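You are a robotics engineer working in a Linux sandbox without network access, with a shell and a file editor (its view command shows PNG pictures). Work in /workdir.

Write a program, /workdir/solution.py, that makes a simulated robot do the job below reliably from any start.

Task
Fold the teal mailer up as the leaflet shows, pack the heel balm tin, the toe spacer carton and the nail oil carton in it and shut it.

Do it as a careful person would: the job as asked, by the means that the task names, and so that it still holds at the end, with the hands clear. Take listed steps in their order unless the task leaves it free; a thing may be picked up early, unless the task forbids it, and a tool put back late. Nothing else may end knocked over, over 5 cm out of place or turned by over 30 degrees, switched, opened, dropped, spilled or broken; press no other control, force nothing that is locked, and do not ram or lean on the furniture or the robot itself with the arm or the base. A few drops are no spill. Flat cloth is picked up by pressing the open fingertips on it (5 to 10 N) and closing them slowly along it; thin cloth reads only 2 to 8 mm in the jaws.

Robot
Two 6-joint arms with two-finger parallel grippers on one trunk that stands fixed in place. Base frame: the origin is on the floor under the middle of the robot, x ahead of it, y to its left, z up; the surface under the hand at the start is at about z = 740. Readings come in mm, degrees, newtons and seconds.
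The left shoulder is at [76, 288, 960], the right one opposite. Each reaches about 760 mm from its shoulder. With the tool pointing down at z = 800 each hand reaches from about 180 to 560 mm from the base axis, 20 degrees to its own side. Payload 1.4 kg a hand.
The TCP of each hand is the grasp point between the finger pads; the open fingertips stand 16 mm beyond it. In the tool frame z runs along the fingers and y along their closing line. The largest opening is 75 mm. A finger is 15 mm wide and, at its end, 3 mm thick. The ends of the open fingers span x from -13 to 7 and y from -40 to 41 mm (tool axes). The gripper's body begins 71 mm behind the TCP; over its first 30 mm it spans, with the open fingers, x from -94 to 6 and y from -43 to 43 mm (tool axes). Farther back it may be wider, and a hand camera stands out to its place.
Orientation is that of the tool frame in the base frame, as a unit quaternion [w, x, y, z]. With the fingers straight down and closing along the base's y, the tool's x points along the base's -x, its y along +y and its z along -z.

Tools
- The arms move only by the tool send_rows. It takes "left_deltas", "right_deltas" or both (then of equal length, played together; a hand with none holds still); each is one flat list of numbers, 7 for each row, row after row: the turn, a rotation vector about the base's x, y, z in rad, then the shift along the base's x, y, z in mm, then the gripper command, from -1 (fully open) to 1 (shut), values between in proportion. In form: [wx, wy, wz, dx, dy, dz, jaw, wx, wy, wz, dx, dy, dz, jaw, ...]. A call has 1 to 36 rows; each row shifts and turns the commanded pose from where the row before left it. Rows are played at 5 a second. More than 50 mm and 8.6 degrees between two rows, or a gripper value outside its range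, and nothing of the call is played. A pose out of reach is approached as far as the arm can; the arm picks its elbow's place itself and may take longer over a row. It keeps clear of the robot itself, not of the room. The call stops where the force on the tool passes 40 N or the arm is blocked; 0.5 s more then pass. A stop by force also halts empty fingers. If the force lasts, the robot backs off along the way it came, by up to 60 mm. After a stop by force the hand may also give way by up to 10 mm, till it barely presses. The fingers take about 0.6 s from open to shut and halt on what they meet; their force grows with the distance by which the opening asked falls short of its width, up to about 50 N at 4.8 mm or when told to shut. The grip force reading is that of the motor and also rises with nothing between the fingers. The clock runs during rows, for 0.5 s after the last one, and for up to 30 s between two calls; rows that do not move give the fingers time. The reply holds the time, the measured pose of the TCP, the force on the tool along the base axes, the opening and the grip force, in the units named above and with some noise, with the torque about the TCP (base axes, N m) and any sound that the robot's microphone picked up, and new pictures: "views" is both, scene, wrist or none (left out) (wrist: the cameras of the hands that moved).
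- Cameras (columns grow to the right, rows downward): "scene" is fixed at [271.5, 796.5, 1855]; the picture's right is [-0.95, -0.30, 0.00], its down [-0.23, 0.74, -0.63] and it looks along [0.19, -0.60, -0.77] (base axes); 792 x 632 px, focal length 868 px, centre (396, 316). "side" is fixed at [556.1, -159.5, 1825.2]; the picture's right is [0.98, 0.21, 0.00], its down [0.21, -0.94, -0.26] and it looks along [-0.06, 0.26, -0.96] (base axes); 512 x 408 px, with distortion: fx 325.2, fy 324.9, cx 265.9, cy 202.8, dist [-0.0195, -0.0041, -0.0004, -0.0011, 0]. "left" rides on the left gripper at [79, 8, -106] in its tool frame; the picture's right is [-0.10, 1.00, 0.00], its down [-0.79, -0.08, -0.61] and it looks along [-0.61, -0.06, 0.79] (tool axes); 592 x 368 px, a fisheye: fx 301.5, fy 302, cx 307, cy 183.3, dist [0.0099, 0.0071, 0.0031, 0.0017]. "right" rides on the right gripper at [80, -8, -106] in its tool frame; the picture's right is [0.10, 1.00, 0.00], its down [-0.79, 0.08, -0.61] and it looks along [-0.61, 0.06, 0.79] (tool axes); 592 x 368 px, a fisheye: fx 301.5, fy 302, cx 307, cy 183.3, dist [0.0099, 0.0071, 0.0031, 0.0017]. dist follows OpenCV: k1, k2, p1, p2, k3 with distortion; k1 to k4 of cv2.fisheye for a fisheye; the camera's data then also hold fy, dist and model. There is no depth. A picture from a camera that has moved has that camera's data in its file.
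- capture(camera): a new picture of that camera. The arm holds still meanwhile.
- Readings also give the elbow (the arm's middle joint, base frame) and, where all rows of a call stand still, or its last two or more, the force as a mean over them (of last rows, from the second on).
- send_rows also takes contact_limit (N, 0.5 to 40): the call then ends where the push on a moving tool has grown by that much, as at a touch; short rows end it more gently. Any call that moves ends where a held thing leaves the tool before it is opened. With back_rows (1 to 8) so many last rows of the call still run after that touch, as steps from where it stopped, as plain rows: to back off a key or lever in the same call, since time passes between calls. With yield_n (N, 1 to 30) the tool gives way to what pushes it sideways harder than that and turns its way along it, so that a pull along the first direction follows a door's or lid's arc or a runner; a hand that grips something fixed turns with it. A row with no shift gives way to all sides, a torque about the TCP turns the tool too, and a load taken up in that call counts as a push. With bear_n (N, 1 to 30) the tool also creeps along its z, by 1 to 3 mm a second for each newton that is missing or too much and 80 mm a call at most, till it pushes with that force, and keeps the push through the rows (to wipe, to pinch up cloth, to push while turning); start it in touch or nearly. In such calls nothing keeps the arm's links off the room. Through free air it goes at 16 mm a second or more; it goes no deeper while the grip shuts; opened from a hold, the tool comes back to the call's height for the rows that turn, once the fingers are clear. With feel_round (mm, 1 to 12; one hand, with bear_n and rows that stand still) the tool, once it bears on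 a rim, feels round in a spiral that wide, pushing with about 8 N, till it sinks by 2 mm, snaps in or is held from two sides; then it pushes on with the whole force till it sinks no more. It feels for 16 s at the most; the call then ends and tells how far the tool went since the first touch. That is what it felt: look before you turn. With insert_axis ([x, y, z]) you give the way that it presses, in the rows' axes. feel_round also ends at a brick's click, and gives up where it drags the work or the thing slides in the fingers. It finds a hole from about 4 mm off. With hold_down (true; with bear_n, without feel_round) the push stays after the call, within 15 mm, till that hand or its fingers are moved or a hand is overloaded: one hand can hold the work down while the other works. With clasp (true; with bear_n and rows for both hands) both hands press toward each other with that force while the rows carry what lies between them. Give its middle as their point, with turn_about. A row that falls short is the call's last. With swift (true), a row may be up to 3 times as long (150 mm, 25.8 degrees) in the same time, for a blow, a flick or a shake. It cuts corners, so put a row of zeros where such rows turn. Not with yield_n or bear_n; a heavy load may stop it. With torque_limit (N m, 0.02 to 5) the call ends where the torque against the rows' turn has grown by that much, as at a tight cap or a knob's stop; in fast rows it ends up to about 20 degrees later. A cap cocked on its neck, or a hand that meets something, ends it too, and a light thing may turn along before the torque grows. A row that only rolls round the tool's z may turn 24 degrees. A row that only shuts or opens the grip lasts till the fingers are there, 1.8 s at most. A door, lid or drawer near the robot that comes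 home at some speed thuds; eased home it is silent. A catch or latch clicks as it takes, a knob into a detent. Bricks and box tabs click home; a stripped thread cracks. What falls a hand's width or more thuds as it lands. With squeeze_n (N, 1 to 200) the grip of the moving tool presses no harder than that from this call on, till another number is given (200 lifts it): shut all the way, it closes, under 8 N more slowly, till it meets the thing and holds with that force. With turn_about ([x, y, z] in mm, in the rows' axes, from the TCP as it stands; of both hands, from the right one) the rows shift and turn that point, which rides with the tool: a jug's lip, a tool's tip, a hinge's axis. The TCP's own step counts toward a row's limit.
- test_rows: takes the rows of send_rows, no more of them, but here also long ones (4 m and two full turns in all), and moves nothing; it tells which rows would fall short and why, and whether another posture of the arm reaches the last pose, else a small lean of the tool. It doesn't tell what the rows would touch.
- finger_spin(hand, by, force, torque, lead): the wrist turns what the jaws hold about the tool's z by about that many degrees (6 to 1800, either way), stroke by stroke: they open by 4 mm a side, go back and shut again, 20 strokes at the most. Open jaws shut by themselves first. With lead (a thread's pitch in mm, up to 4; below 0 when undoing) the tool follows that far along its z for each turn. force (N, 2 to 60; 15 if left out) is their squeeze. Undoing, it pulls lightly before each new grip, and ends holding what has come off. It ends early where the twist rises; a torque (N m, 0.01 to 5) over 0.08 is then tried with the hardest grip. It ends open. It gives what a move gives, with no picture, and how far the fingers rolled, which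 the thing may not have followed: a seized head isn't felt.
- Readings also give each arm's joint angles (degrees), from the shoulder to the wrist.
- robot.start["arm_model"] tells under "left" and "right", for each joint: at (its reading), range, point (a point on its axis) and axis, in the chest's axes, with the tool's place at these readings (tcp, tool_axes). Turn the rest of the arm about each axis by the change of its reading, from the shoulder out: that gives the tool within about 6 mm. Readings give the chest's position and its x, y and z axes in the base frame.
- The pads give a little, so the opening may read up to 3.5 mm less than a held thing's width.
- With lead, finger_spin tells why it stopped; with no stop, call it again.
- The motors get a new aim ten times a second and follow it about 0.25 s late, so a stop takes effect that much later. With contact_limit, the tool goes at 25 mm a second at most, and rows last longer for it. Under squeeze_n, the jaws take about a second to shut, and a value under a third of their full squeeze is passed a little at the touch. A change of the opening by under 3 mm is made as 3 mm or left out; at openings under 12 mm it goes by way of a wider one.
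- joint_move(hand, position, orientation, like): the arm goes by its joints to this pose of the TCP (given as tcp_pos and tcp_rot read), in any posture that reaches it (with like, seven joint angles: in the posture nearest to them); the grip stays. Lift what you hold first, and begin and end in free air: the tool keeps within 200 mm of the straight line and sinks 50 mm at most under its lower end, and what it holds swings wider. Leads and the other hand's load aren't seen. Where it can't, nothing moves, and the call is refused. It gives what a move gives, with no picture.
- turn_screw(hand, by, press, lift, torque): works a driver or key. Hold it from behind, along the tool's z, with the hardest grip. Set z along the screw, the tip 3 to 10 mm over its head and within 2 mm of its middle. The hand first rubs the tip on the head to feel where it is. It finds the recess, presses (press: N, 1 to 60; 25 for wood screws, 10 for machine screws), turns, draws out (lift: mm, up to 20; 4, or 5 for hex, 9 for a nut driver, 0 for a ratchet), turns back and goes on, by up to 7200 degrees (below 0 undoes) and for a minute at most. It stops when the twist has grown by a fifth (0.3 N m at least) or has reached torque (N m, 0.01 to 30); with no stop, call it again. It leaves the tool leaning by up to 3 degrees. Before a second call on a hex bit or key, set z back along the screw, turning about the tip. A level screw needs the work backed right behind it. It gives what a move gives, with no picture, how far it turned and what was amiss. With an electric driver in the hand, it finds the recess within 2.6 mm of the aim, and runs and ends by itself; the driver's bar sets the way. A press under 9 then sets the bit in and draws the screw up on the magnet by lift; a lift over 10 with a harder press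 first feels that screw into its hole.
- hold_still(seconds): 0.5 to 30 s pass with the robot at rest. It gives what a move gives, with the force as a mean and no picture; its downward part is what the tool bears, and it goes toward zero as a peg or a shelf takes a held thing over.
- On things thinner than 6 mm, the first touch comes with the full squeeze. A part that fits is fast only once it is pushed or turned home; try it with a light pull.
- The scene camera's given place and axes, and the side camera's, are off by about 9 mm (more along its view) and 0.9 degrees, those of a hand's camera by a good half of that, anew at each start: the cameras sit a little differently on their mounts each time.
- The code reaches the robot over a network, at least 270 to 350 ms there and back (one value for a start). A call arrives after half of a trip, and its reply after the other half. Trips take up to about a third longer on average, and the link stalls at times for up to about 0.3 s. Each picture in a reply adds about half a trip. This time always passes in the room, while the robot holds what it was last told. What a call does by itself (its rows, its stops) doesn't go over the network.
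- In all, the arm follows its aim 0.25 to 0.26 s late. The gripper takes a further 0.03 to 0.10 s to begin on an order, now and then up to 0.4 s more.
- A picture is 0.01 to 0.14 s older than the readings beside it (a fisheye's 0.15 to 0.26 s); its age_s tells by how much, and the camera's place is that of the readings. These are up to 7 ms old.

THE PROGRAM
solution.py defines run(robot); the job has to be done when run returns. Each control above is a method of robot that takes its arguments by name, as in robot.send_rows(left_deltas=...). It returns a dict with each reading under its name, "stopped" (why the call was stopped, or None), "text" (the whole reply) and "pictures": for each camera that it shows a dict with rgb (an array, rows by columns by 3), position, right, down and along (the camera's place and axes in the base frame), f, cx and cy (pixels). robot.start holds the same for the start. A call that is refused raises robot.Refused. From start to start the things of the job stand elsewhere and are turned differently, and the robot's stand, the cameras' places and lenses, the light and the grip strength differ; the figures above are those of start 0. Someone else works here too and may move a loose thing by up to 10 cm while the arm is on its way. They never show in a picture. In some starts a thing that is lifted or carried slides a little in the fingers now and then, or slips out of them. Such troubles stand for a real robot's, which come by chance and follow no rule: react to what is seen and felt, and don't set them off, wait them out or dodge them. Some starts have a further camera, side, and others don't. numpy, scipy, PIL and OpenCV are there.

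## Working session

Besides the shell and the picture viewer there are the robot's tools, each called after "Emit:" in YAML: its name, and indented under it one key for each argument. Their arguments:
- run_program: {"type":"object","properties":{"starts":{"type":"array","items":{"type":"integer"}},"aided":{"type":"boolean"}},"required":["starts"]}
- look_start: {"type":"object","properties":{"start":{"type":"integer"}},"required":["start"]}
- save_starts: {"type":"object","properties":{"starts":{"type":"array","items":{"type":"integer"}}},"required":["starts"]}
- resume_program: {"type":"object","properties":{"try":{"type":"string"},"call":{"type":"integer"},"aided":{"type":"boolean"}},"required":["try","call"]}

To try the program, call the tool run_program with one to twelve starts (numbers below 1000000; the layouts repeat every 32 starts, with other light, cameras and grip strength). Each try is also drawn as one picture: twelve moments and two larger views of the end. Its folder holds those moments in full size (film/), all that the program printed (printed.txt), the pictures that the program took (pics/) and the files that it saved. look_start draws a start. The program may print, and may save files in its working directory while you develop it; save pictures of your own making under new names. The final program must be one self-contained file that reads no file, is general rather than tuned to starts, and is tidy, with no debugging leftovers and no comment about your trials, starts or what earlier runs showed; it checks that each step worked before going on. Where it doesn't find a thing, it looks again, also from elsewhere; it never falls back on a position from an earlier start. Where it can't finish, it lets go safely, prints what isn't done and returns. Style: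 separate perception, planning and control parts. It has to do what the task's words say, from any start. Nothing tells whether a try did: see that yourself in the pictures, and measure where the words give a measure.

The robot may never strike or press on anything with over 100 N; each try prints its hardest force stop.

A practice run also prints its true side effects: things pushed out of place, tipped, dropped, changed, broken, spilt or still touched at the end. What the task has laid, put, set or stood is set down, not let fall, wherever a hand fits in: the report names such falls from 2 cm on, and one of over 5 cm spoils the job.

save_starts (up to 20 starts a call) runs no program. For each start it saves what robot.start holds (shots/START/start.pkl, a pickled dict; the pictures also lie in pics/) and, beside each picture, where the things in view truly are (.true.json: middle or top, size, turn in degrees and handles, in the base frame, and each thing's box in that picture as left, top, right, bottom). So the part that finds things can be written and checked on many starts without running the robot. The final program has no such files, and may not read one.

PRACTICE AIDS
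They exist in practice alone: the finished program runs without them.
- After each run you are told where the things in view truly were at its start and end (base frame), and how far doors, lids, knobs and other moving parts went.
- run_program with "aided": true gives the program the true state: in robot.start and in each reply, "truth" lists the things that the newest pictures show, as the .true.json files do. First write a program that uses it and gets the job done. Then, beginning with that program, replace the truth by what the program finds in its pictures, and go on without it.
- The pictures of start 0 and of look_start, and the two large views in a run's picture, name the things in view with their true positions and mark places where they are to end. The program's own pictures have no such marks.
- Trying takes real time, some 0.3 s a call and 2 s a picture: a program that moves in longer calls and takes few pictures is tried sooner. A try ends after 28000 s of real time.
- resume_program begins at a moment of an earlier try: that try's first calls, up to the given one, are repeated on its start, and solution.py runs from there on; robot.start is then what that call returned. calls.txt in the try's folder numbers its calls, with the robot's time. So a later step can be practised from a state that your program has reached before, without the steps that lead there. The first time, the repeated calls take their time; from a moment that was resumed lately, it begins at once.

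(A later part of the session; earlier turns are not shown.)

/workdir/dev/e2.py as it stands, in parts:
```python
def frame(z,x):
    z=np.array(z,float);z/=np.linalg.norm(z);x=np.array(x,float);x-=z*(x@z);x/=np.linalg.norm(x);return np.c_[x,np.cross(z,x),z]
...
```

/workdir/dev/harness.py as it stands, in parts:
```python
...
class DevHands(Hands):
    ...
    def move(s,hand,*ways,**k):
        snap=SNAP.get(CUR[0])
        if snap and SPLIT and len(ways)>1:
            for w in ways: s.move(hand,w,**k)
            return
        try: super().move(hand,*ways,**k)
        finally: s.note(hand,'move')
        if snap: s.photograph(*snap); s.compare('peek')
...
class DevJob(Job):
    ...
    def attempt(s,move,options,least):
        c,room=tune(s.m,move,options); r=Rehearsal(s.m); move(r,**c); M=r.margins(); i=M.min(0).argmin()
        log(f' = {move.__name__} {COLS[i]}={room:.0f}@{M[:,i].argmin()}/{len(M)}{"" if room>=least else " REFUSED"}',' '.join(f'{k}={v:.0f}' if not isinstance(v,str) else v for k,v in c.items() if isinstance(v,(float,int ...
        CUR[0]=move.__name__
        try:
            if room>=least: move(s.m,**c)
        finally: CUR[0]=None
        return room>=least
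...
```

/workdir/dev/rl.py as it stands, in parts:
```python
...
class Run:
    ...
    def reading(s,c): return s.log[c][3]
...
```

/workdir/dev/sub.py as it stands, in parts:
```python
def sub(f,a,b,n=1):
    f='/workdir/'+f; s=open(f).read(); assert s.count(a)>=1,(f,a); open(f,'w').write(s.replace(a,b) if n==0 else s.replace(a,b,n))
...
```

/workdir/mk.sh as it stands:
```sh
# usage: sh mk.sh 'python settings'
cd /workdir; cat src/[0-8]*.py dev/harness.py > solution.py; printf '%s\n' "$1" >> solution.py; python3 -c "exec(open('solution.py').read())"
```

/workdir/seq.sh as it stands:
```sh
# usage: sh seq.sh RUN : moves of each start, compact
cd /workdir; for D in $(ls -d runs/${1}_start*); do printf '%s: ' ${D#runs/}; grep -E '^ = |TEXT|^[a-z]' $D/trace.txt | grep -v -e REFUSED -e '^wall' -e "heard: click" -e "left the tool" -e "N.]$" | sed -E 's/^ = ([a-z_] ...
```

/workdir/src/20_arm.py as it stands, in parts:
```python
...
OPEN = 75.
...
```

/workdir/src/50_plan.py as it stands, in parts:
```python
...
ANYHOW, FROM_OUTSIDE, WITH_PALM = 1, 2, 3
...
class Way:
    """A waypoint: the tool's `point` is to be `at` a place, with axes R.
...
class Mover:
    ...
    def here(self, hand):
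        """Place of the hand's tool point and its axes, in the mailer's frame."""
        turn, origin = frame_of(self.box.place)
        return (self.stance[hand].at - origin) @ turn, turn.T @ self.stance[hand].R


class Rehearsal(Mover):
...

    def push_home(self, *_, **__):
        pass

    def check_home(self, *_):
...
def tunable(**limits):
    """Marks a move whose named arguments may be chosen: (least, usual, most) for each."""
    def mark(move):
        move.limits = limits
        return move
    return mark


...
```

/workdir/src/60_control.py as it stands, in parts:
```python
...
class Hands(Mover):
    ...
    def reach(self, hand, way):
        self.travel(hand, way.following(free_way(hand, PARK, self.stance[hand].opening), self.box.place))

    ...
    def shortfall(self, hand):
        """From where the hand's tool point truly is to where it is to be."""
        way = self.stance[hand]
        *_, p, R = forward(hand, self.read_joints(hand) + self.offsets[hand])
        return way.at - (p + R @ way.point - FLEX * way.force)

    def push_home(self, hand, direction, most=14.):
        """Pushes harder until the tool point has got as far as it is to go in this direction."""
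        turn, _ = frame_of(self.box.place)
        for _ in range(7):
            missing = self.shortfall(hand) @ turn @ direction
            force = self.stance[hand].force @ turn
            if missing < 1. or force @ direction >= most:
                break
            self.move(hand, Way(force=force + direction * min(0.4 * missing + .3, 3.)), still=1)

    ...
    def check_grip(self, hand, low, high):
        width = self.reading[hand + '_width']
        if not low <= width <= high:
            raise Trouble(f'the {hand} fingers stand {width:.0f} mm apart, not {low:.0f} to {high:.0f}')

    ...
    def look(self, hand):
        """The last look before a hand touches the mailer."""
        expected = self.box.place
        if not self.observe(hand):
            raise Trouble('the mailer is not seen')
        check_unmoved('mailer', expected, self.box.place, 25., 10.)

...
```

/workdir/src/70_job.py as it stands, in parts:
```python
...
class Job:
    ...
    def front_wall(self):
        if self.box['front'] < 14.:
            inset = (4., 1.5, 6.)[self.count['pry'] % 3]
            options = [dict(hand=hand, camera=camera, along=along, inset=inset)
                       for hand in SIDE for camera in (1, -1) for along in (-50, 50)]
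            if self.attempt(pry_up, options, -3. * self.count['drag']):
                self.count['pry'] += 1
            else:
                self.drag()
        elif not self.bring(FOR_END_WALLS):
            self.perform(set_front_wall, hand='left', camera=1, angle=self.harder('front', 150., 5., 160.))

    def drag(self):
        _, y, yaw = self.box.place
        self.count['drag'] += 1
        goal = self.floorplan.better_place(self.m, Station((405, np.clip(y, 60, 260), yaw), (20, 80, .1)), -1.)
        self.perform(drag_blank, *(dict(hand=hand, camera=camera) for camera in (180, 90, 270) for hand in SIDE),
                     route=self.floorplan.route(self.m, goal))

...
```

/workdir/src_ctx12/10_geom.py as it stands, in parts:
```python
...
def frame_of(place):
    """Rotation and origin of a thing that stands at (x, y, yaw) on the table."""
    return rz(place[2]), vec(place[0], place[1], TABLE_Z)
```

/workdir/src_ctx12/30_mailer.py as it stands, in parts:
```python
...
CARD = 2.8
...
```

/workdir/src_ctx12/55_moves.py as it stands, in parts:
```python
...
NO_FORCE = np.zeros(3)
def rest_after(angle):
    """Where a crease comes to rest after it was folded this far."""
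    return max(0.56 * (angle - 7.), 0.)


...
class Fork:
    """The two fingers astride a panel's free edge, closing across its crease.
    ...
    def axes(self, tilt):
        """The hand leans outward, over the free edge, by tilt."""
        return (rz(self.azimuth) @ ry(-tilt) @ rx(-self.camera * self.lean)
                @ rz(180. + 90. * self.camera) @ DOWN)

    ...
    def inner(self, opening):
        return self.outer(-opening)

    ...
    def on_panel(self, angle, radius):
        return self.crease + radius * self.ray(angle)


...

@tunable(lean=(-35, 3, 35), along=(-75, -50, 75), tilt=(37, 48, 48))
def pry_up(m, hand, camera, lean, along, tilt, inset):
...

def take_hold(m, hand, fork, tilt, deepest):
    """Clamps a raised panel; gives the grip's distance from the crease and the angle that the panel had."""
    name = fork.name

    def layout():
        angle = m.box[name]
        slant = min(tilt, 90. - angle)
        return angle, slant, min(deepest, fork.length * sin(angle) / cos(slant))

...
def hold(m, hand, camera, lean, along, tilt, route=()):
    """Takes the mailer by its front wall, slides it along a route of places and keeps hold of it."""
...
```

Emit:
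resume_program:
  try: "062_start19"
  call: 8
  aided: true

```text
start 19: the program ran to its end; ended at 124 s after 68 calls; force stops 0; side effects: parcel front is still touched; picture: runs/067_start19/film.png
truly, at the start (base frame, mm): teal mailer middle [448.0, 123.0, 741.0], turned -87.0 degrees; heel balm tin middle [401.0, -197.0, 756.0], turned -155.0 degrees; teal mailer inside top [452.0, 123.0, 743.0], turned -87.0 degrees; toe spacer carton middle [442.0, -267.0, 756.0], turned -150.0 degrees; nail oil carton middle [479.0, -332.0, 757.0], turned -145.0 degrees; order board middle [440.0, -265.0, 744.0], turned -150.0 degrees; teal mailer front wall middle [356.0, 117.0, 741.0], turned to 0.0 degrees (shut 90.0, open 0.0); teal mailer right front ear middle [364.0, -10.0, 741.0], turned to -0.0 degrees (shut 90.0, open 0.0); teal mailer right inner wall middle [460.0, -81.0, 741.0], turned to 0.0 degrees (shut 90.0, open 0.0); teal mailer right wall top middle [458.0, -47.0, 741.0], turned to 0.0 degrees (shut 90.0, open 0.0); teal mailer right outer wall middle [456.0, -12.0, 741.0], turned to 0.0 degrees (shut 90.0, open 0.0); teal mailer left front ear middle [349.0, 244.0, 741.0], turned to -0.0 degrees (shut 90.0, open 0.0); teal mailer left outer wall middle [440.0, 257.0, 741.0], turned to 0.0 degrees (shut 90.0, open 0.0); teal mailer right back ear middle [547.0, 1.0, 741.0], turned to 0.0 degrees (shut 90.0, open 0.0); teal mailer back wall middle [541.0, 128.0, 741.0], turned to -0.0 degrees (shut 90.0, open 0.0); teal mailer left wall top middle [438.0, 292.0, 741.0], turned to 0.0 degrees (shut 90.0, open 0.0)
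truly, at the end (base frame, mm): teal mailer middle [444.0, 123.0, 741.0], turned -86.0 degrees; heel balm tin middle [401.0, -197.0, 756.0], turned -155.0 degrees; teal mailer inside top [448.0, 123.0, 743.0], turned -86.0 degrees; toe spacer carton middle [442.0, -267.0, 756.0], turned -150.0 degrees; nail oil carton middle [479.0, -332.0, 757.0], turned -145.0 degrees; teal mailer front wall middle [364.0, 118.0, 767.0], turned to 54.0 degrees (shut 90.0, open 0.0); teal mailer left front ear middle [356.0, 245.0, 766.0], turned to 0.0 degrees (shut 90.0, open 0.0); teal mailer left outer wall middle [435.0, 258.0, 742.0], turned to 0.0 degrees (shut 90.0, open 0.0); teal mailer left wall top middle [433.0, 293.0, 742.0], turned to -0.0 degrees (shut 90.0, open 0.0); teal mailer back wall middle [537.0, 129.0, 742.0], turned to -0.0 degrees (shut 90.0, open 0.0); teal mailer left inner wall middle [430.0, 327.0, 742.0], turned to -0.0 degrees (shut 90.0, open 0.0); teal mailer right front ear middle [373.0, -9.0, 766.0], turned to 0.0 degrees (shut 90.0, open 0.0); teal mailer left back ear middle [527.0, 256.0, 742.0], turned to 0.0 degrees (shut 90.0, open 0.0); teal mailer right outer wall middle [452.0, -12.0, 742.0], turned to 0.0 degrees (shut 90.0, open 0.0); teal mailer right wall top middle [454.0, -46.0, 742.0], turned to -0.0 degrees (shut 90.0, open 0.0); teal mailer right back ear middle [543.0, 2.0, 742.0], turned to 0.0 degrees (shut 90.0, open 0.0)
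truly, parts that move: teal mailer front wall turns from 90 (shut) to 0 (open) degrees: 0 at the start, 0 to 54 on the way, 54 at the end; teal mailer right front ear turns from 90 (shut) to 0 (open) degrees: -0 at the start, -0 to -0 on the way, 0 at the end; teal mailer right inner wall turns from 90 (shut) to 0 (open) degrees: 0 at the start, 0 to 0 on the way, 0 at the end; teal mailer right wall top turns from 90 (shut) to 0 (open) degrees: 0 at the start, 0 to 0 on the way, -0 at the end; teal mailer right outer wall turns from 90 (shut) to 0 (open) degrees: 0 at the start, 0 to 0 on the way, 0 at the end; teal mailer left front ear turns from 90 (shut) to 0 (open) degrees: -0 at the start, -0 to -0 on the way, 0 at the end; teal mailer left outer wall turns from 90 (shut) to 0 (open) degrees: 0 at the start, 0 to 0 on the way, 0 at the end; teal mailer right back ear turns from 90 (shut) to 0 (open) degrees: 0 at the start, 0 to 0 on the way, 0 at the end
stopped
wall 22:25:20 22:28:10 calls 76 time 122.9 real 170
```

```bash
cd /workdir && grep '^X' runs/067_start19/trace.txt
```

```text
X trial 0 {} left 1 35 45
X 16 down w 74.8 g 0.0 in [-74.3  -5.7] out [-149.1   -5.5] F [-0.5  4.3 26.8] fr 0.0 box [448.2 122.6   3.3]
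X miss 10.7
X 19 down w 74.8 g 0.0 in [-66.7  -5.1] out [-141.5   -5.1] F [-0.1  2.9 26.4] fr 0.0 box [448.8 122.6   3.3]
X miss 3.1
X 22 down w 74.8 g 0.1 in [-62.2  -4.7] out [-137.    -4.9] F [ 1.4  3.2 25.4] fr 0.0 box [448.6 122.8   3.1]
X miss -1.4
X 24 shut w 66.0 g 16.3 in [-60.7  -2.5] out [-126.7   -2.4] F [-5.1  3.6 26.2] fr 1.2 box [447.8 122.8   3.3]
X 28 down w 74.8 g 0.1 in [-66.  -6.] out [-140.8   -5.7] F [-0.   2.7 26.4] fr 1.3 box [448.8 122.6   3.3]
X miss 2.4
X 30 shut w 64.0 g 11.1 in [-61.7  -2.3] out [-125.7   -2.1] F [-6.3  2.6 24.7] fr 2.2 box [448.6 122.6   3.5]
X 32 -1 w 64.0 g 10.2 in [-61.3  -3.3] out [-125.2    0.5] F [-5.7  3.1 27.5] fr 5.6 box [448.8 122.6   3.3]
X 34 -4 w 63.8 g 10.0 in [-60.6  -2.2] out [-124.1    4.5] F [-6.4  1.4 27.2] fr 8.6 box [448.8 122.6   3.3]
X 36 -8 w 63.6 g 9.3 in [-60.5  -1.8] out [-123.1    9.4] F [-6.2 -0.2 24.5] fr 13.0 box [448.8 122.6   3.3]
X 38 -12 w 63.6 g 9.0 in [-60.3  -1.9] out [-121.9   13.8] F [-4.9  1.9 24.1] fr 17.3 box [448.8 122.6   3.3]
X 40 -20 w 43.2 g 0.0 in [-61.4  -1.4] out [-101.9   13.7] F [ 0.9 -0.3 19.8] fr 3.2 box [447.8 122.6   3.3]
X trial 1 {'sq2': 15.0} left 1 35 45
X 46 down w 74.8 g 0.0 in [-74.9  -5.8] out [-149.7   -5.9] F [ 0.1  3.2 27.2] fr 2.6 box [443.6 123.    3.6]
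X miss 11.3
X 49 down w 74.8 g 0.1 in [-65.9  -5.7] out [-140.7   -5.6] F [ 0.4  4.3 25.6] fr 2.9 box [443.6 123.    3.6]
X miss 2.3
X 52 down w 74.6 g 0.0 in [-62.5  -5.3] out [-137.1   -5.6] F [ 0.8  3.8 26.4] fr 2.9 box [443.8 123.4   3.5]
X miss -1.2
X 54 shut w 65.6 g 14.7 in [-61.1  -3.3] out [-126.7   -2.9] F [-5.4  2.4 26.1] fr 4.4 box [443.  123.2   3.8]
X 58 down w 74.8 g 0.1 in [-65.6  -6.5] out [-140.4   -6.4] F [ 0.4  3.5 25.5] fr 4.5 box [444.  123.    3.9]
X miss 2.0
X 60 shut w 62.8 g 15.9 in [-63.2  -2.8] out [-126.    -2.8] F [-4.3  2.1 25. ] fr 5.8 box [443.4 123.    3.6]
X 62 -1 w 61.0 g 11.3 in [-64.4  -3.8] out [-125.3    0.1] F [-6.8  2.3 26.4] fr 9.3 box [443.4 123.    3.6]
X 64 -4 w 60.8 g 10.7 in [-63.9  -2.4] out [-124.3    4.3] F [-6.3  3.3 26.8] fr 12.2 box [443.4 123.    3.6]
X 66 -8 w 60.8 g 16.5 in [-63.8  -2.3] out [-123.5    8.8] F [-5.7  1.4 25.4] fr 16.6 box [443.4 123.    3.6]
X 68 -12 w 59.4 g 8.3 in [-64.9  -2.3] out [-122.4   12.6] F [-5.7 -0.3 24.1] fr 19.6 box [443.4 123.    3.6]
X 70 -20 w 58.8 g 12.3 in [-64.9  -1.9] out [-119.2   20.7] F [-5.   0.1 21.6] fr 27.5 box [443.4 123.    3.6]
X 72 -28 w 58.8 g 12.4 in [-65.1  -1.9] out [-115.7   28.1] F [-4.8 -1.6 20. ] fr 35.6 box [443.6 123.    3.6]
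X 74 -36 w 58.8 g 12.8 in [-65.   -1.8] out [-110.9   35. ] F [-3.3 -0.5 19.3] fr 43.8 box [443.6 123.    3.6]
X 76 -46 w 58.8 g 12.7 in [-65.2  -1.6] out [-103.9   42.6] F [-4.2 -1.3 19.1] fr 54.0 box [443.6 123.    3.6]
```

```bash
cd /workdir && cat dev/sub.py && python3 - <<'E'
exec(open('dev/sub.py').read())
s=open('src/55_moves.py').read()
a=s.index("@tunable(lean=(-35, 3, 35), along=(-75, -50, 75), tilt=(37, 48, 48))"); b=s.index("def take_hold")
s=s[:a]+'''def land_on(m, hand, spot, force):
    """Sets the tool point down and presses; does so anew, aiming off, until it has met the spot's u."""
    aim = spot
    for again in (True, True, True, False):
        m.move(hand, Way(aim + 20 * Z), Way(aim + 6 * Z, step=7.), Way(aim, step=2.), Way(force=-force * Z, rows=2), still=1)
        miss = (spot - m.measured(hand)) @ X
        if abs(miss) < 2. or not again:
            return
        m.move(hand, Way(force=NO_FORCE), Way(aim + 25 * Z))
        aim = aim + .9 * miss * X


@tunable(lean=(-35, 3, 35), along=(-75, -50, 75), tilt=(37, 48, 48))
def pry_up(m, hand, camera, lean, along, tilt, level):
    """Lifts the flat front wall: one finger pins the crease, the other pinches the edge and rises.

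    A small first lift leaves the edge off the table, so that the second pinch gets a better hold.
    """
    name, span = 'front', 62.
    fork = Fork(name, camera, lean, along)
    foot = fork.on_panel(0., 2.) + CARD / 2 * Z
    above = Way(foot + 35 * Z, fork.axes(level), fork.inner(OPEN), OPEN, touch={name: ANYHOW})
    m.reach(hand, above)
    m.look(hand)
    for lift in (11., tilt):
        m.move(hand, above)
        land_on(m, hand, foot, 22.)
        m.move(hand, Way(force=2 * fork.inward - 22 * Z, shut=True), Way(point=fork.inner(span), rows=3),
               still=3, squeeze=10.)
        m.check_grip(hand, span - 10., span + 10.)
        foot = foot + (span - m.width(hand, span)) * fork.inward
        m.move(hand, Way(R=fork.axes(-4.), turn=1., force=4 * fork.inward - 25 * Z, folds={name: 7.}))
        m.move(hand, Way(rows=2), Way(R=fork.axes(-lift), turn=1.8, folds={name: lift}), squeeze=15.)
        rest, at = rest_after(lift + 2.), m.here(hand)[0]
        m.move(hand, Way(R=fork.axes(-rest), turn=4., force=-12 * Z, folds={name: rest}),
               Way(shut=False, force=-3 * Z, point=fork.inner(OPEN), rows=3), Way(at + 5 * Z, force=NO_FORCE), Way(at + 35 * Z))


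'''+s[b:]
open('src/55_moves.py','w').write(s)
sub('src/50_plan.py','''    def push_home(self, *_, **__):
        pass
''','''    def measured(self, hand):
        return self.here(hand)[0]

    def width(self, _, expected):
        return expected

    def push_home(self, *_, **__):
        pass
''')
sub('src/60_control.py','''    def push_home(self, hand, direction, most=14.):''','''    def measured(self, hand):
        """Where the tool point has got to, in the mailer's frame."""
        return self.here(hand)[0] - self.shortfall(hand) @ frame_of(self.box.place)[0]

    def width(self, hand, _):
        return self.reading[hand + '_width']

    def push_home(self, hand, direction, most=14.):''')
sub('src/70_job.py','''inset = (4., 1.5, 6.)[self.count['pry'] % 3]''','''level = (2.5, 3.5, 1.5)[self.count['pry'] % 3]''')
sub('src/70_job.py','inset=inset','level=level')
sub('src/70_job.py','''            if self.attempt(pry_up, options, -3. * self.count['drag']):
                self.count['pry'] += 1
            else:
                self.drag()''','''            self.count['pry'] += 1
            if not self.attempt(pry_up, options, -3. * self.count['drag']):
                self.drag()''')
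sub('src/70_job.py',"[self.count['pry'] % 3]","[(self.count['pry'] - self.count['drag']) % 3]")
E
sh mk.sh "" && python3 dev/dry.py 19 27 2>&1 | tail -12 | cut -c1-400; cat dev/harness.py | head -150
```

```text
def sub(f,a,b,n=1):
    f='/workdir/'+f; s=open(f).read(); assert s.count(a)>=1,(f,a); open(f,'w').write(s.replace(a,b) if n==0 else s.replace(a,b,n))
def between(f,a,b,new):
    f='/workdir/'+f; s=open(f).read(); i=s.index(a); j=s.index(b,i) if b else len(s); open(f,'w').write(s[:i]+new+s[j:])
  19 pry_up Lbox=-1@26/32 REFUSED at [448 123   3]
19 ok [] 23s robot 640s calls 211 pics 148 [405 123   3] [415 120  89] [370 110  -3] [380  70   0] [400  85   3]
  27 pry_up Lbox=-2@26/32 REFUSED at [397 178 -11]
27 ok [] 23s robot 642s calls 211 pics 148 [405 178 -11] [415 120  89] [380 150   0] [380  70   0] [400  85   3]
# ---- dev harness (appended to src) ----
import pickle, os, time, traceback, copy
np.set_printoptions(precision=1,suppress=True,linewidth=200)
TRUTH_NAME={'front':'front wall','back':'back wall','lid':'lid','tuck':'tuck'}
for _f in ('left','right'):
    TRUTH_NAME.update({f'{_f} front ear':f'{_f} front ear',f'{_f} back ear':f'{_f} back ear',f'{_f} outer':f'{_f} outer wall',f'{_f} top':f'{_f} wall top',f'{_f} inner':f'{_f} inner wall',f'{_f} wing':f'{_f} lid wing'})
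SHORT={n:''.join(w[0] for w in n.split()).upper() if ' ' in n else n[:2] for n in INDEX}
def truth_of(things):
    T={}
    for t in things: T.setdefault(t['name'],t)
    ang={n:T['teal mailer '+k]['now'] for n,k in TRUTH_NAME.items() if 'teal mailer '+k in T and 'now' in T['teal mailer '+k]}
    for k in T:
        if k.startswith('teal mailer tuck'): ang['tuck']=T[k]['now']
    place=None
    if 'teal mailer' in T:
        m=T['teal mailer']; A=[(0,0)];B=[m['centre'][:2]]
        for k,uv in (('front wall',(-61.5,0)),('back wall',(61.5,0)),('left outer wall',(0,103)),('right outer wall',(0,-103))):
            if 'teal mailer '+k in T: A.append(uv);B.append(T['teal mailer '+k]['pivot'][:2])
        A=np.array(A,float);B=np.array(B,float); yaw=m['yaw']+90.
        if len(A)>=4:
            a=A-A.mean(0);b=B-B.mean(0); y2=np.degrees(np.arctan2((a[:,0]*b[:,1]-a[:,1]*b[:,0]).sum(),(a*b).sum()))
            yaw=yaw+np.clip(wrap(y2-yaw),-.5,.5)
        c=B.mean(0)-rz(yaw)[:2,:2]@A.mean(0); place=vec(*c,wrap(yaw))
    return place,ang,T
DIG=0; THR=3
def fmt(ang,all=False): return ' '.join(f'{SHORT[n]}={a:.{DIG}f}' for n,a in ang.items() if all or abs(a)>1.5)

import io, builtins
LOG=[]
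def log(*a): LOG.append(' '.join(map(str,a)))
def print(*a): log(*a); builtins.print(*a)
def ints(v): return '['+' '.join(f'{x:.0f}' for x in v)+']'
class Recorder:
    def __init__(s,robot,first): s.robot=robot; s.start=robot.start; s.calls=first; s.log=[]; s.Refused=robot.Refused; s.truth=[]
    def __getattr__(s,name):
        f=getattr(s.robot,name)
        def g(*a,**k):
            r=f(*a,**k); s.calls+=1
            s.log.append((s.calls,name,k,{x:y for x,y in r.items() if x!='pictures'},list(r.get('pictures',{}))))
            extra=[l for l in r.get('text','').split('\n') if not re.match(r'(time_s|left_|right_|chest|right joints|left joints|stops so far)',l)]
            if any(extra) and name in('send_rows','hold_still'): log('   TEXT',s.calls,str(extra)[:230])
            if r.get('pictures'): s.truth=list(r.get('truth',[]))+s.truth
            return r
        return g
class DevHands(Hands):
    def note(s,hand,tag):
        T,o=frame_of(s.box.place)
        log(f'      ~{s.robot.calls} {tag} {hand[0]} at',ints(s.here(hand)[0]),'short',ints(s.shortfall(hand)@T),'w',s.reading[hand+'_width'])
    def move(s,hand,*ways,**k):
        snap=SNAP.get(CUR[0])
        if snap and SPLIT and len(ways)>1:
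            for w in ways: s.move(hand,w,**k)
            return
        try: super().move(hand,*ways,**k)
        finally: s.note(hand,'move')
        if snap: s.photograph(*snap); s.compare('peek')
    def travel(s,hand,goal):
        try: super().travel(hand,goal)
        finally: s.note(hand,'travel')
    def photograph(s,*c): s.robot.truth=[]; return super().photograph(*c)
    def compare(s,tag,before=None):
        place,ang,T=truth_of(s.robot.truth); b=s.box
        if place is None: return log(f'   [{s.robot.calls}] {tag}',ints(b.place),' '.join(f'{SHORT[n]}={b[n]:.0f}' for n in INDEX if before is None or abs(b[n]-before[INDEX[n]])>4))
        e=b.place-place; e[2]=wrap(e[2]); tilt=T['teal mailer'].get('tilt'); last=s.__dict__.setdefault('lastT',{})
        log(f'   [{s.robot.calls}] {tag}',ints(place),'err',ints(e),' '.join(f'{SHORT[n]}={a:.0f}({b[n]-a:+.0f})' for n,a in ang.items() if abs(a-last.get(n,0))>THR or (abs(b[n]-a)>6 and tag!='peek')),f'TILT {tilt}' if tilt else '')
        last.update({n:a for n,a in ang.items() if abs(a-last.get(n,0))>THR})
    def observe(s,*hands):
        before=s.sight.mean[ANGLES].copy(); exp=s.box.place.copy(); pre=_dumps(({k:v for k,v in s.sight.__dict__.items() if k!='fit'},s.box,s.touched,{k:v for k,v in s.reading.items() if k not in('pictures','truth')}))
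        seen=s.seen=super().observe(*hands); LOOKS[s.robot.calls]=pre; d=s.box.place-exp
        s.compare('look '+''.join(h[0] for h in hands)+f' {s.sight.fit.agreement:.2f}'+('' if seen else ' UNSEEN')+(' moved'+ints(d) if np.abs(d).max()>6 else ''),before); return seen
    def item_err(s,item,tag):
        T=truth_of(s.robot.truth)[2].get(item.name)
        log(f'   [{s.robot.calls}] {tag} {item.name[:4]}',ints(item.place),f'top {item.top:.0f} q {LASTQ[0]:.2f}',*(['true',ints(T['centre']),T['yaw'],'tilt',T.get('tilt')] if T else []))
    def look_at(s,item):
        try: super().look_at(item)
        finally: s.item_err(item,'look_at')
LASTQ=[0]; _find_thing=find_thing
def find_thing(*a,**k):
    r=_find_thing(*a,**k); LASTQ[0]=r[1]; return r
class Enough(Exception): pass
class DevJob(Job):
    def mark(s):
        m=s.m; MARKS[m.robot.calls]=_dumps(s)
    def steps(s):
        skip=bool(FROM)
        for name,done,advance in super().steps():
            skip=skip and not name.startswith(FROM)
            if skip: continue
            def go(name=name,advance=advance):
                s.mark()
                if STOP and name.startswith(STOP): raise Enough()
                s.count[name]+=1
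                if s.count[name]>MAXTRY: raise Enough()
                if not s.m.__dict__.get('seen',True): raise Enough()
                log(f'# {name} @{s.m.robot.calls} t={s.m.reading["time_s"]:.0f} real={time.time()-T0:.0f}'); advance()
            yield name,done,go
    def spot(s,item,*a,**k):
        r=super().spot(item,*a,**k); s.m.item_err(item,f'spot {r}'); return r
    def find_board(s,*a):
        super().find_board(*a); T=truth_of(s.m.robot.truth)[2].get('order board'); log(f'   board',ints(s.board.place),f'q {LASTQ[0]:.2f}',*([ints(T['centre']),T['yaw']] if T else []))
    def attempt(s,move,options,least):
        c,room=tune(s.m,move,options); r=Rehearsal(s.m); move(r,**c); M=r.margins(); i=M.min(0).argmin()
        log(f' = {move.__name__} {COLS[i]}={room:.0f}@{M[:,i].argmin()}/{len(M)}{"" if room>=least else " REFUSED"}',' '.join(f'{k}={v:.0f}' if not isinstance(v,str) else v for k,v in c.items() if isinstance(v,(float,int,str,np.floating)))[:110],ints(c['route'][-1]) if len(c.get('route',())) else '')
        CUR[0]=move.__name__
        try:
            if room>=least: move(s.m,**c)
        finally: CUR[0]=None
        return room>=least
COLS=['Lik','Lbox','Ltab','Lblk','Ltrunk','Rik','Rbox','Rtab','Rblk','Rtrunk','arms']
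MARKS={}; LOOKS={}; CUR=[None]; SNAP={}; SPLIT=False; STOP=None; FROM=None; MAXTRY=7; T0=time.time(); RESUME=None
def _dumps(o):
    import sys,types
    mod=sys.modules.setdefault('solmod',types.ModuleType('solmod'))
    for k,v in list(globals().items()):
        if isinstance(v,(type,types.FunctionType)) and getattr(v,'__module__',None) in (globals().get('__name__'),'solmod','builtins',None) and getattr(v,'__qualname__','')==k:
            v.__module__='solmod'; setattr(mod,k,v)
    return pickle.dumps(o)
DevHands.__getstate__=lambda s:{**{k:v for k,v in s.__dict__.items() if k not in('robot','pictures')},'reading':{k:v for k,v in s.reading.items() if k not in('pictures','truth')}}
Sight.__getstate__=lambda s:{k:v for k,v in s.__dict__.items() if k!='fit'}
def run(robot):
    global T0; T0=time.time(); LOG.clear(); MARKS.clear(); LOOKS.clear()
    rec=Recorder(robot,RESUME[1] if RESUME else 0); job=None
    try:
        if RESUME:
            d=[x for x in os.listdir('/workdir/runs') if x.startswith(RESUME[0])][0]; _dumps(0)
            MARKS.update({k:v for k,v in pickle.load(open(f'/workdir/runs/{d}/marks.pkl','rb')).items() if k<=RESUME[1]})
            job=pickle.loads(MARKS[RESUME[1]]); job.m.robot=rec; job.count.clear(); job.m.observe(*SIDE)
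            if 'prepare' in globals(): prepare(job)
        else:
            m=DevHands(rec,Sight()); m.first_look(); job=DevJob(m)
        print('UNDONE',job.work()[:1])
    except Enough: print('stopped')
    except Exception: print(traceback.format_exc()[-900:])
    finally:
        print('wall',time.strftime('%H:%M:%S',time.gmtime(T0)),time.strftime('%H:%M:%S',time.gmtime()),'calls',rec.calls,'time',job and job.m.reading['time_s'],'real',round(time.time()-T0))
        for n,o in (('marks',MARKS),('looks',LOOKS),('log',rec.log)): pickle.dump(o,open(n+'.pkl','wb'))
        open('trace.txt','w').write('\n'.join(LOG)+'\n')
```

```bash
cd /workdir && python3 - <<'E'
exec(open('dev/sub.py').read())
sub('src/55_moves.py',"Way(point=fork.inner(span), rows=3),\n               still=3","Way(point=fork.inner(span), opening=span, rows=3),\n               still=3")
sub('src/55_moves.py',"""               Way(shut=False, force=-3 * Z, point=fork.inner(OPEN), rows=3), Way(at + 5 * Z, force=NO_FORCE), Way(at + 35 * Z))""",
"""               Way(point=fork.inner(OPEN), opening=OPEN, shut=False, force=-3 * Z, rows=3),
               Way(at + 5 * Z, force=NO_FORCE), Way(at + 35 * Z))""")
E
sh mk.sh "MAXTRY=8" && python3 dev/dry.py 19 27 2>&1 | tail -12 | cut -c1-400; sh seq.sh 062 | grep -A3 "14" | cut -c1-900 | head; grep -n "pack\|spot\|look_at" runs/062_start14/trace.txt | cut -c1-170
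```

```text
19 ok [] 16s robot 626s calls 206 pics 143 [415 120  89] [370 110  -3] [380  70   0] [400  85   3]
27 ok [] 19s robot 627s calls 206 pics 143 [415 120  89] [380 150   0] [380  70   0] [400  85   3]
062_start14:  drag_blank pry_up carry front pin lift back carry hold ears hold ears stand raise slide stand roll raise roll slide pack*5 wing*2 tuck*2 carry lead press
062_start15:  pry_up*2 carry front pin lift back carry hold ears hold ears slide stand raise stand roll raise roll slide*3 pack*3 wing*2 tuck lead press
062_start19:  pry_up*8 stopped
062_start21:  pry_up carry front pin lift back carry hold ears hold ears stand raise slide stand roll raise roll slide*2 pack*3 wing*2 tuck lead press
5:   [5] spot True toe  [306 -247 -13] top 25 q 0.36 true [307 -242 756] -9.0 tilt 0
6:   [5] spot True nail [320 -174 -8] top 26 q 0.49 true [320 -168 757] -4.0 tilt 0
7:   [5] spot True heel [296 -338 175] top 25 q 0.39 true [294 -322 756] -15.0 tilt 0
218:# pack the toe spacer carton @228 t=528 real=1239
222:# pack the toe spacer carton @232 t=534 real=1260
230:# pack the toe spacer carton @241 t=551 real=1290
231:   [241] spot True toe  [300 -235 -10] top 25 q 0.37 true [307 -242 756] -9.0 tilt 0
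233: = pack Rbox=2@17/22 lean=16 tilt=7 skew=-7 u=-6 shift=-0 swing=0 more_lean=7 more_tilt=1 flip=180 facing=180 v=-53 
235:   [243] look_at toe  [307 -239 -7] top 25 q 0.62 true [307 -242 756] -9.0 tilt 0
245:   [255] spot True toe  [403 35 2] top 20 q 0.32 true [410 22 751] 4.0 tilt 0
247:# pack the nail oil carton @258 t=583 real=1340
248:   [258] spot True nail [314 -157 -13] top 26 q 0.44 true [320 -168 757] -4.0 tilt 0
250: = pack Rbox=3@17/22 lean=23 tilt=3 skew=-3 u=-7 shift=-0 swing=0 more_lean=4 more_tilt=-5 flip=180 facing=180 v=53 
252:   [260] look_at nail [318 -163 -3] top 26 q 0.59 true [320 -168 757] -4.0 tilt 0
262:   [272] spot True nail [382 134 2] top 21 q 0.20 true [402 127 752] 4.0 tilt 0
264:# pack the nail oil carton @275 t=620 real=1391
265:   [275] spot False nail [382 134 2] top 21 q 0.18 true [402 127 752] 4.0 tilt 0
268:   [278] spot True nail [384 132 3] top 21 q 0.29 true [402 127 752] 4.0 tilt 0
270: = pack Rbox=2@3/22 lean=28 tilt=-9 skew=2 u=-4 shift=-0 swing=-1 more_lean=1 more_tilt=-2 flip=180 facing=180 v=53 
272:   [280] look_at nail [404 137 5] top 21 q 0.46 true [402 127 752] 4.0 tilt 0
282:   [292] spot False nail [395 140 4] top 21 q 0.18 true [401 129 752] 3.0 tilt 0
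285:   [295] spot True nail [386 134 2] top 21 q 0.32 true [401 129 752] 3.0 tilt 0
288:# pack the nail oil carton @299 t=666 real=1454
289:   [299] spot False nail [386 135 2] top 21 q 0.11 true [401 129 752] 3.0 tilt 0
292:   [302] spot True nail [383 133 2] top 21 q 0.39 true [401 129 752] 3.0 tilt 0
294: = pack Rbox=2@3/22 lean=27 tilt=-8 skew=0 u=-5 shift=0 swing=-0 more_lean=3 more_tilt=-3 flip=180 facing=180 v=53 
296:   [304] look_at nail [408 140 4] top 21 q 0.47 true [401 129 752] 3.0 tilt 0
306:   [316] spot False nail [396 143 4] top 21 q 0.11 true [393 131 752] 2.0 tilt 0
309:   [319] spot True nail [384 137 3] top 21 q 0.35 true [393 131 752] 2.0 tilt 0
312:# pack the heel balm tin @323 t=710 real=1518
313:   [323] spot True heel [291 -297 19] top 25 q 0.38 true [294 -322 756] -15.0 tilt 0
315: = pack Rbox=-2@17/22 lean=36 tilt=-1 skew=2 u=-3 shift=0 swing=-4 more_lean=-5 more_tilt=3 flip=210 facing=-135 v=3 
317:   [325] look_at heel [296 -319 19] top 25 q 0.74 true [294 -322 756] -15.0 tilt 0
327:   [337] spot True heel [399 91 21] top 20 q 0.58 true [409 83 752] -20.0 tilt 0
```

Emit:
run_program:
  starts: [19,24,27,28,29,30,31,33,34,35,36,38]
  aided: true

```text
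start 19: the program ran to its end; ended at 920 s after 410 calls; force stops 0; side effects: none; picture: runs/068_start19/film.png
truly, at the start (base frame, mm): teal mailer middle [448.0, 123.0, 741.0], turned -87.0 degrees; heel balm tin middle [401.0, -197.0, 756.0], turned -155.0 degrees; teal mailer inside top [452.0, 123.0, 743.0], turned -87.0 degrees; toe spacer carton middle [442.0, -267.0, 756.0], turned -150.0 degrees; nail oil carton middle [479.0, -332.0, 757.0], turned -145.0 degrees; order board middle [440.0, -265.0, 744.0], turned -150.0 degrees; teal mailer front wall middle [356.0, 117.0, 741.0], turned to 0.0 degrees (shut 90.0, open 0.0); teal mailer right front ear middle [364.0, -10.0, 741.0], turned to -0.0 degrees (shut 90.0, open 0.0); teal mailer right inner wall middle [460.0, -81.0, 741.0], turned to 0.0 degrees (shut 90.0, open 0.0); teal mailer right wall top middle [458.0, -47.0, 741.0], turned to 0.0 degrees (shut 90.0, open 0.0); teal mailer right outer wall middle [456.0, -12.0, 741.0], turned to 0.0 degrees (shut 90.0, open 0.0); teal mailer left front ear middle [349.0, 244.0, 741.0], turned to -0.0 degrees (shut 90.0, open 0.0); teal mailer left outer wall middle [440.0, 257.0, 741.0], turned to 0.0 degrees (shut 90.0, open 0.0); teal mailer right back ear middle [547.0, 1.0, 741.0], turned to 0.0 degrees (shut 90.0, open 0.0); teal mailer back wall middle [541.0, 128.0, 741.0], turned to -0.0 degrees (shut 90.0, open 0.0); teal mailer left wall top middle [438.0, 292.0, 741.0], turned to 0.0 degrees (shut 90.0, open 0.0)
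truly, at the end (base frame, mm): teal mailer middle [393.0, 79.0, 741.0], turned -86.0 degrees; teal mailer inside top [397.0, 79.0, 743.0], turned -86.0 degrees; toe spacer carton middle [405.0, 19.0, 751.0], turned -173.0 degrees; nail oil carton middle [395.0, 131.0, 752.0], turned -176.0 degrees; teal mailer left wall top middle [385.0, 179.0, 805.0], turned to 85.6 degrees (shut 90.0, open 0.0); teal mailer left outer wall middle [385.0, 182.0, 773.0], turned to 89.6 degrees (shut 90.0, open 0.0); teal mailer left front ear middle [351.0, 176.0, 772.0], turned to 89.5 degrees (shut 90.0, open 0.0); teal mailer left lid wing middle [386.0, 171.0, 779.0], turned to 89.3 degrees (shut 90.0, open 0.0); teal mailer left inner wall middle [385.0, 175.0, 774.0], turned to 93.7 degrees (shut 90.0, open 0.0); teal mailer left back ear middle [418.0, 181.0, 771.0], turned to 89.6 degrees (shut 90.0, open 0.0); order board middle [440.0, -264.0, 744.0], turned -150.0 degrees; teal mailer lid middle [393.0, 79.0, 802.0], turned to 91.0 degrees (shut 90.0, open 0.0); teal mailer front wall middle [331.0, 74.0, 773.0], turned to 89.2 degrees (shut 90.0, open 0.0); teal mailer tuck flap middle [334.0, 75.0, 772.0], turned to 88.6 degrees (shut 90.0, open 0.0); teal mailer back wall middle [453.0, 84.0, 773.0], turned to 91.2 degrees (shut 90.0, open 0.0); teal mailer right wall top middle [400.0, -21.0, 805.0], turned to 86.3 degrees (shut 90.0, open 0.0)
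truly, parts that move: teal mailer front wall turns from 90 (shut) to 0 (open) degrees: 0 at the start, 0 to 144.4 on the way, 89.2 at the end; teal mailer right front ear turns from 90 (shut) to 0 (open) degrees: -0 at the start, -13.6 to 167.2 on the way, 89.5 at the end; teal mailer right inner wall turns from 90 (shut) to 0 (open) degrees: 0 at the start, 0 to 110.2 on the way, 93 at the end; teal mailer right wall top turns from 90 (shut) to 0 (open) degrees: 0 at the start, 0 to 97.2 on the way, 86.3 at the end; teal mailer right outer wall turns from 90 (shut) to 0 (open) degrees: 0 at the start, 0 to 90.4 on the way, 89.6 at the end; teal mailer left front ear turns from 90 (shut) to 0 (open) degrees: -0 at the start, -13.6 to 167.9 on the way, 89.5 at the end; teal mailer left outer wall turns from 90 (shut) to 0 (open) degrees: 0 at the start, 0 to 90.4 on the way, 89.6 at the end; teal mailer right back ear turns from 90 (shut) to 0 (open) degrees: 0 at the start, -54.7 to 154 on the way, 89.5 at the end
pack the heel balm tin: the right fingers stand 0 mm apart, not 44 to 55
UNDONE []
wall 22:30:57 23:01:32 calls 410 time 917.9 real 1835

start 24: the program ran to its end; ended at 852 s after 379 calls; force stops 0; side effects: none; picture: runs/068_start24/film.png
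truly, at the start (base frame, mm): teal mailer middle [436.0, 176.0, 741.0], turned -76.0 degrees; heel balm tin middle [658.0, -270.0, 756.0], turned 66.0 degrees; teal mailer inside top [440.0, 177.0, 743.0], turned -76.0 degrees; toe spacer carton middle [582.0, -244.0, 756.0], turned 71.0 degrees; nail oil carton middle [511.0, -220.0, 757.0], turned 76.0 degrees; teal mailer front wall middle [346.0, 154.0, 741.0], turned to 0.0 degrees (shut 90.0, open 0.0); teal mailer left front ear middle [316.0, 278.0, 741.0], turned to -0.0 degrees (shut 90.0, open 0.0); teal mailer right front ear middle [378.0, 31.0, 741.0], turned to -0.0 degrees (shut 90.0, open 0.0); teal mailer left outer wall middle [404.0, 307.0, 741.0], turned to 0.0 degrees (shut 90.0, open 0.0); teal mailer right outer wall middle [468.0, 45.0, 741.0], turned to 0.0 degrees (shut 90.0, open 0.0); teal mailer left wall top middle [395.0, 341.0, 741.0], turned to 0.0 degrees (shut 90.0, open 0.0); teal mailer right wall top middle [477.0, 11.0, 741.0], turned to 0.0 degrees (shut 90.0, open 0.0); teal mailer back wall middle [526.0, 199.0, 741.0], turned to -0.0 degrees (shut 90.0, open 0.0); teal mailer left inner wall middle [387.0, 375.0, 741.0], turned to 0.0 degrees (shut 90.0, open 0.0); teal mailer right inner wall middle [485.0, -22.0, 741.0], turned to 0.0 degrees (shut 90.0, open 0.0); teal mailer left back ear middle [495.0, 322.0, 741.0], turned to 0.0 degrees (shut 90.0, open 0.0)
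truly, at the end (base frame, mm): teal mailer middle [381.0, 77.0, 741.0], turned -84.0 degrees; heel balm tin middle [379.0, 77.0, 752.0], turned 97.0 degrees; toe spacer carton middle [390.0, 19.0, 751.0], turned 7.0 degrees; nail oil carton middle [382.0, 130.0, 752.0], turned 5.0 degrees; teal mailer left wall top middle [372.0, 177.0, 805.0], turned to 84.0 degrees (shut 90.0, open 0.0); teal mailer left outer wall middle [371.0, 180.0, 773.0], turned to 89.6 degrees (shut 90.0, open 0.0); teal mailer left front ear middle [338.0, 173.0, 772.0], turned to 89.5 degrees (shut 90.0, open 0.0); teal mailer left lid wing middle [373.0, 169.0, 779.0], turned to 89.6 degrees (shut 90.0, open 0.0); teal mailer left inner wall middle [372.0, 173.0, 774.0], turned to 95.3 degrees (shut 90.0, open 0.0); teal mailer left back ear middle [405.0, 180.0, 771.0], turned to 89.6 degrees (shut 90.0, open 0.0); teal mailer lid middle [382.0, 77.0, 802.0], turned to 91.0 degrees (shut 90.0, open 0.0); teal mailer front wall middle [320.0, 71.0, 773.0], turned to 89.2 degrees (shut 90.0, open 0.0); teal mailer tuck flap middle [323.0, 71.0, 772.0], turned to 88.6 degrees (shut 90.0, open 0.0); teal mailer back wall middle [442.0, 83.0, 773.0], turned to 91.2 degrees (shut 90.0, open 0.0); order board middle [585.0, -245.0, 744.0], turned 71.0 degrees; teal mailer right wall top middle [391.0, -23.0, 805.0], turned to 88.0 degrees (shut 90.0, open 0.0)
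truly, parts that move: teal mailer front wall turns from 90 (shut) to 0 (open) degrees: 0 at the start, 0 to 144.4 on the way, 89.2 at the end; teal mailer left front ear turns from 90 (shut) to 0 (open) degrees: -0 at the start, -13.5 to 168.1 on the way, 89.5 at the end; teal mailer right front ear turns from 90 (shut) to 0 (open) degrees: -0 at the start, -13.5 to 168.4 on the way, 89.5 at the end; teal mailer left outer wall turns from 90 (shut) to 0 (open) degrees: 0 at the start, 0 to 90.3 on the way, 89.6 at the end; teal mailer right outer wall turns from 90 (shut) to 0 (open) degrees: 0 at the start, 0 to 90.3 on the way, 89.6 at the end; teal mailer left wall top turns from 90 (shut) to 0 (open) degrees: 0 at the start, 0 to 98.2 on the way, 84 at the end; teal mailer right wall top turns from 90 (shut) to 0 (open) degrees: 0 at the start, 0 to 97.3 on the way, 88 at the end; teal mailer back wall turns from 90 (shut) to 0 (open) degrees: -0 at the start, -0 to 157.8 on the way, 91.2 at the end
pack the heel balm tin: the right fingers stand 0 mm apart, not 44 to 55
UNDONE []
wall 22:31:19 23:00:55 calls 379 time 850.3 real 1776

start 27: the program ran to its end; ended at 917 s after 399 calls; force stops 0; side effects: none; picture: runs/068_start27/film.png
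truly, at the start (base frame, mm): teal mailer middle [397.0, 178.0, 741.0], turned -101.0 degrees; heel balm tin middle [495.0, -274.0, 756.0], turned 58.0 degrees; teal mailer inside top [401.0, 177.0, 743.0], turned -101.0 degrees; toe spacer carton middle [422.0, -238.0, 756.0], turned 63.0 degrees; nail oil carton middle [355.0, -204.0, 757.0], turned 68.0 degrees; teal mailer right front ear middle [283.0, 70.0, 741.0], turned to -0.0 degrees (shut 90.0, open 0.0); teal mailer right outer wall middle [372.0, 45.0, 741.0], turned to 0.0 degrees (shut 90.0, open 0.0); teal mailer right wall top middle [365.0, 11.0, 741.0], turned to 0.0 degrees (shut 90.0, open 0.0); teal mailer front wall middle [306.0, 195.0, 741.0], turned to 0.0 degrees (shut 90.0, open 0.0); teal mailer right inner wall middle [359.0, -23.0, 741.0], turned to 0.0 degrees (shut 90.0, open 0.0); order board middle [425.0, -239.0, 744.0], turned 63.0 degrees; teal mailer right back ear middle [463.0, 35.0, 741.0], turned to 0.0 degrees (shut 90.0, open 0.0); teal mailer back wall middle [489.0, 160.0, 741.0], turned to -0.0 degrees (shut 90.0, open 0.0); teal mailer left front ear middle [331.0, 320.0, 741.0], turned to -0.0 degrees (shut 90.0, open 0.0); teal mailer left outer wall middle [423.0, 310.0, 741.0], turned to 0.0 degrees (shut 90.0, open 0.0); teal mailer right lid wing middle [558.0, 29.0, 741.0], turned to 0.0 degrees (shut 90.0, open 0.0)
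truly, at the end (base frame, mm): teal mailer middle [385.0, 83.0, 741.0], turned -85.0 degrees; heel balm tin middle [389.0, 81.0, 752.0], turned 163.0 degrees; teal mailer inside top [389.0, 83.0, 743.0], turned -85.0 degrees; toe spacer carton middle [400.0, 27.0, 751.0], turned 6.0 degrees; nail oil carton middle [393.0, 133.0, 752.0], turned 4.0 degrees; teal mailer left wall top middle [377.0, 182.0, 805.0], turned to 87.7 degrees (shut 90.0, open 0.0); teal mailer left outer wall middle [377.0, 186.0, 773.0], turned to 89.6 degrees (shut 90.0, open 0.0); teal mailer left front ear middle [343.0, 180.0, 772.0], turned to 89.5 degrees (shut 90.0, open 0.0); teal mailer left lid wing middle [378.0, 174.0, 779.0], turned to 90.9 degrees (shut 90.0, open 0.0); order board middle [425.0, -239.0, 744.0], turned 63.0 degrees; teal mailer left inner wall middle [377.0, 179.0, 774.0], turned to 91.7 degrees (shut 90.0, open 0.0); teal mailer left back ear middle [411.0, 185.0, 771.0], turned to 89.6 degrees (shut 90.0, open 0.0); teal mailer lid middle [386.0, 83.0, 802.0], turned to 91.1 degrees (shut 90.0, open 0.0); teal mailer front wall middle [324.0, 78.0, 773.0], turned to 89.3 degrees (shut 90.0, open 0.0); teal mailer tuck flap middle [327.0, 78.0, 772.0], turned to 88.5 degrees (shut 90.0, open 0.0); teal mailer back wall middle [446.0, 87.0, 773.0], turned to 91.1 degrees (shut 90.0, open 0.0)
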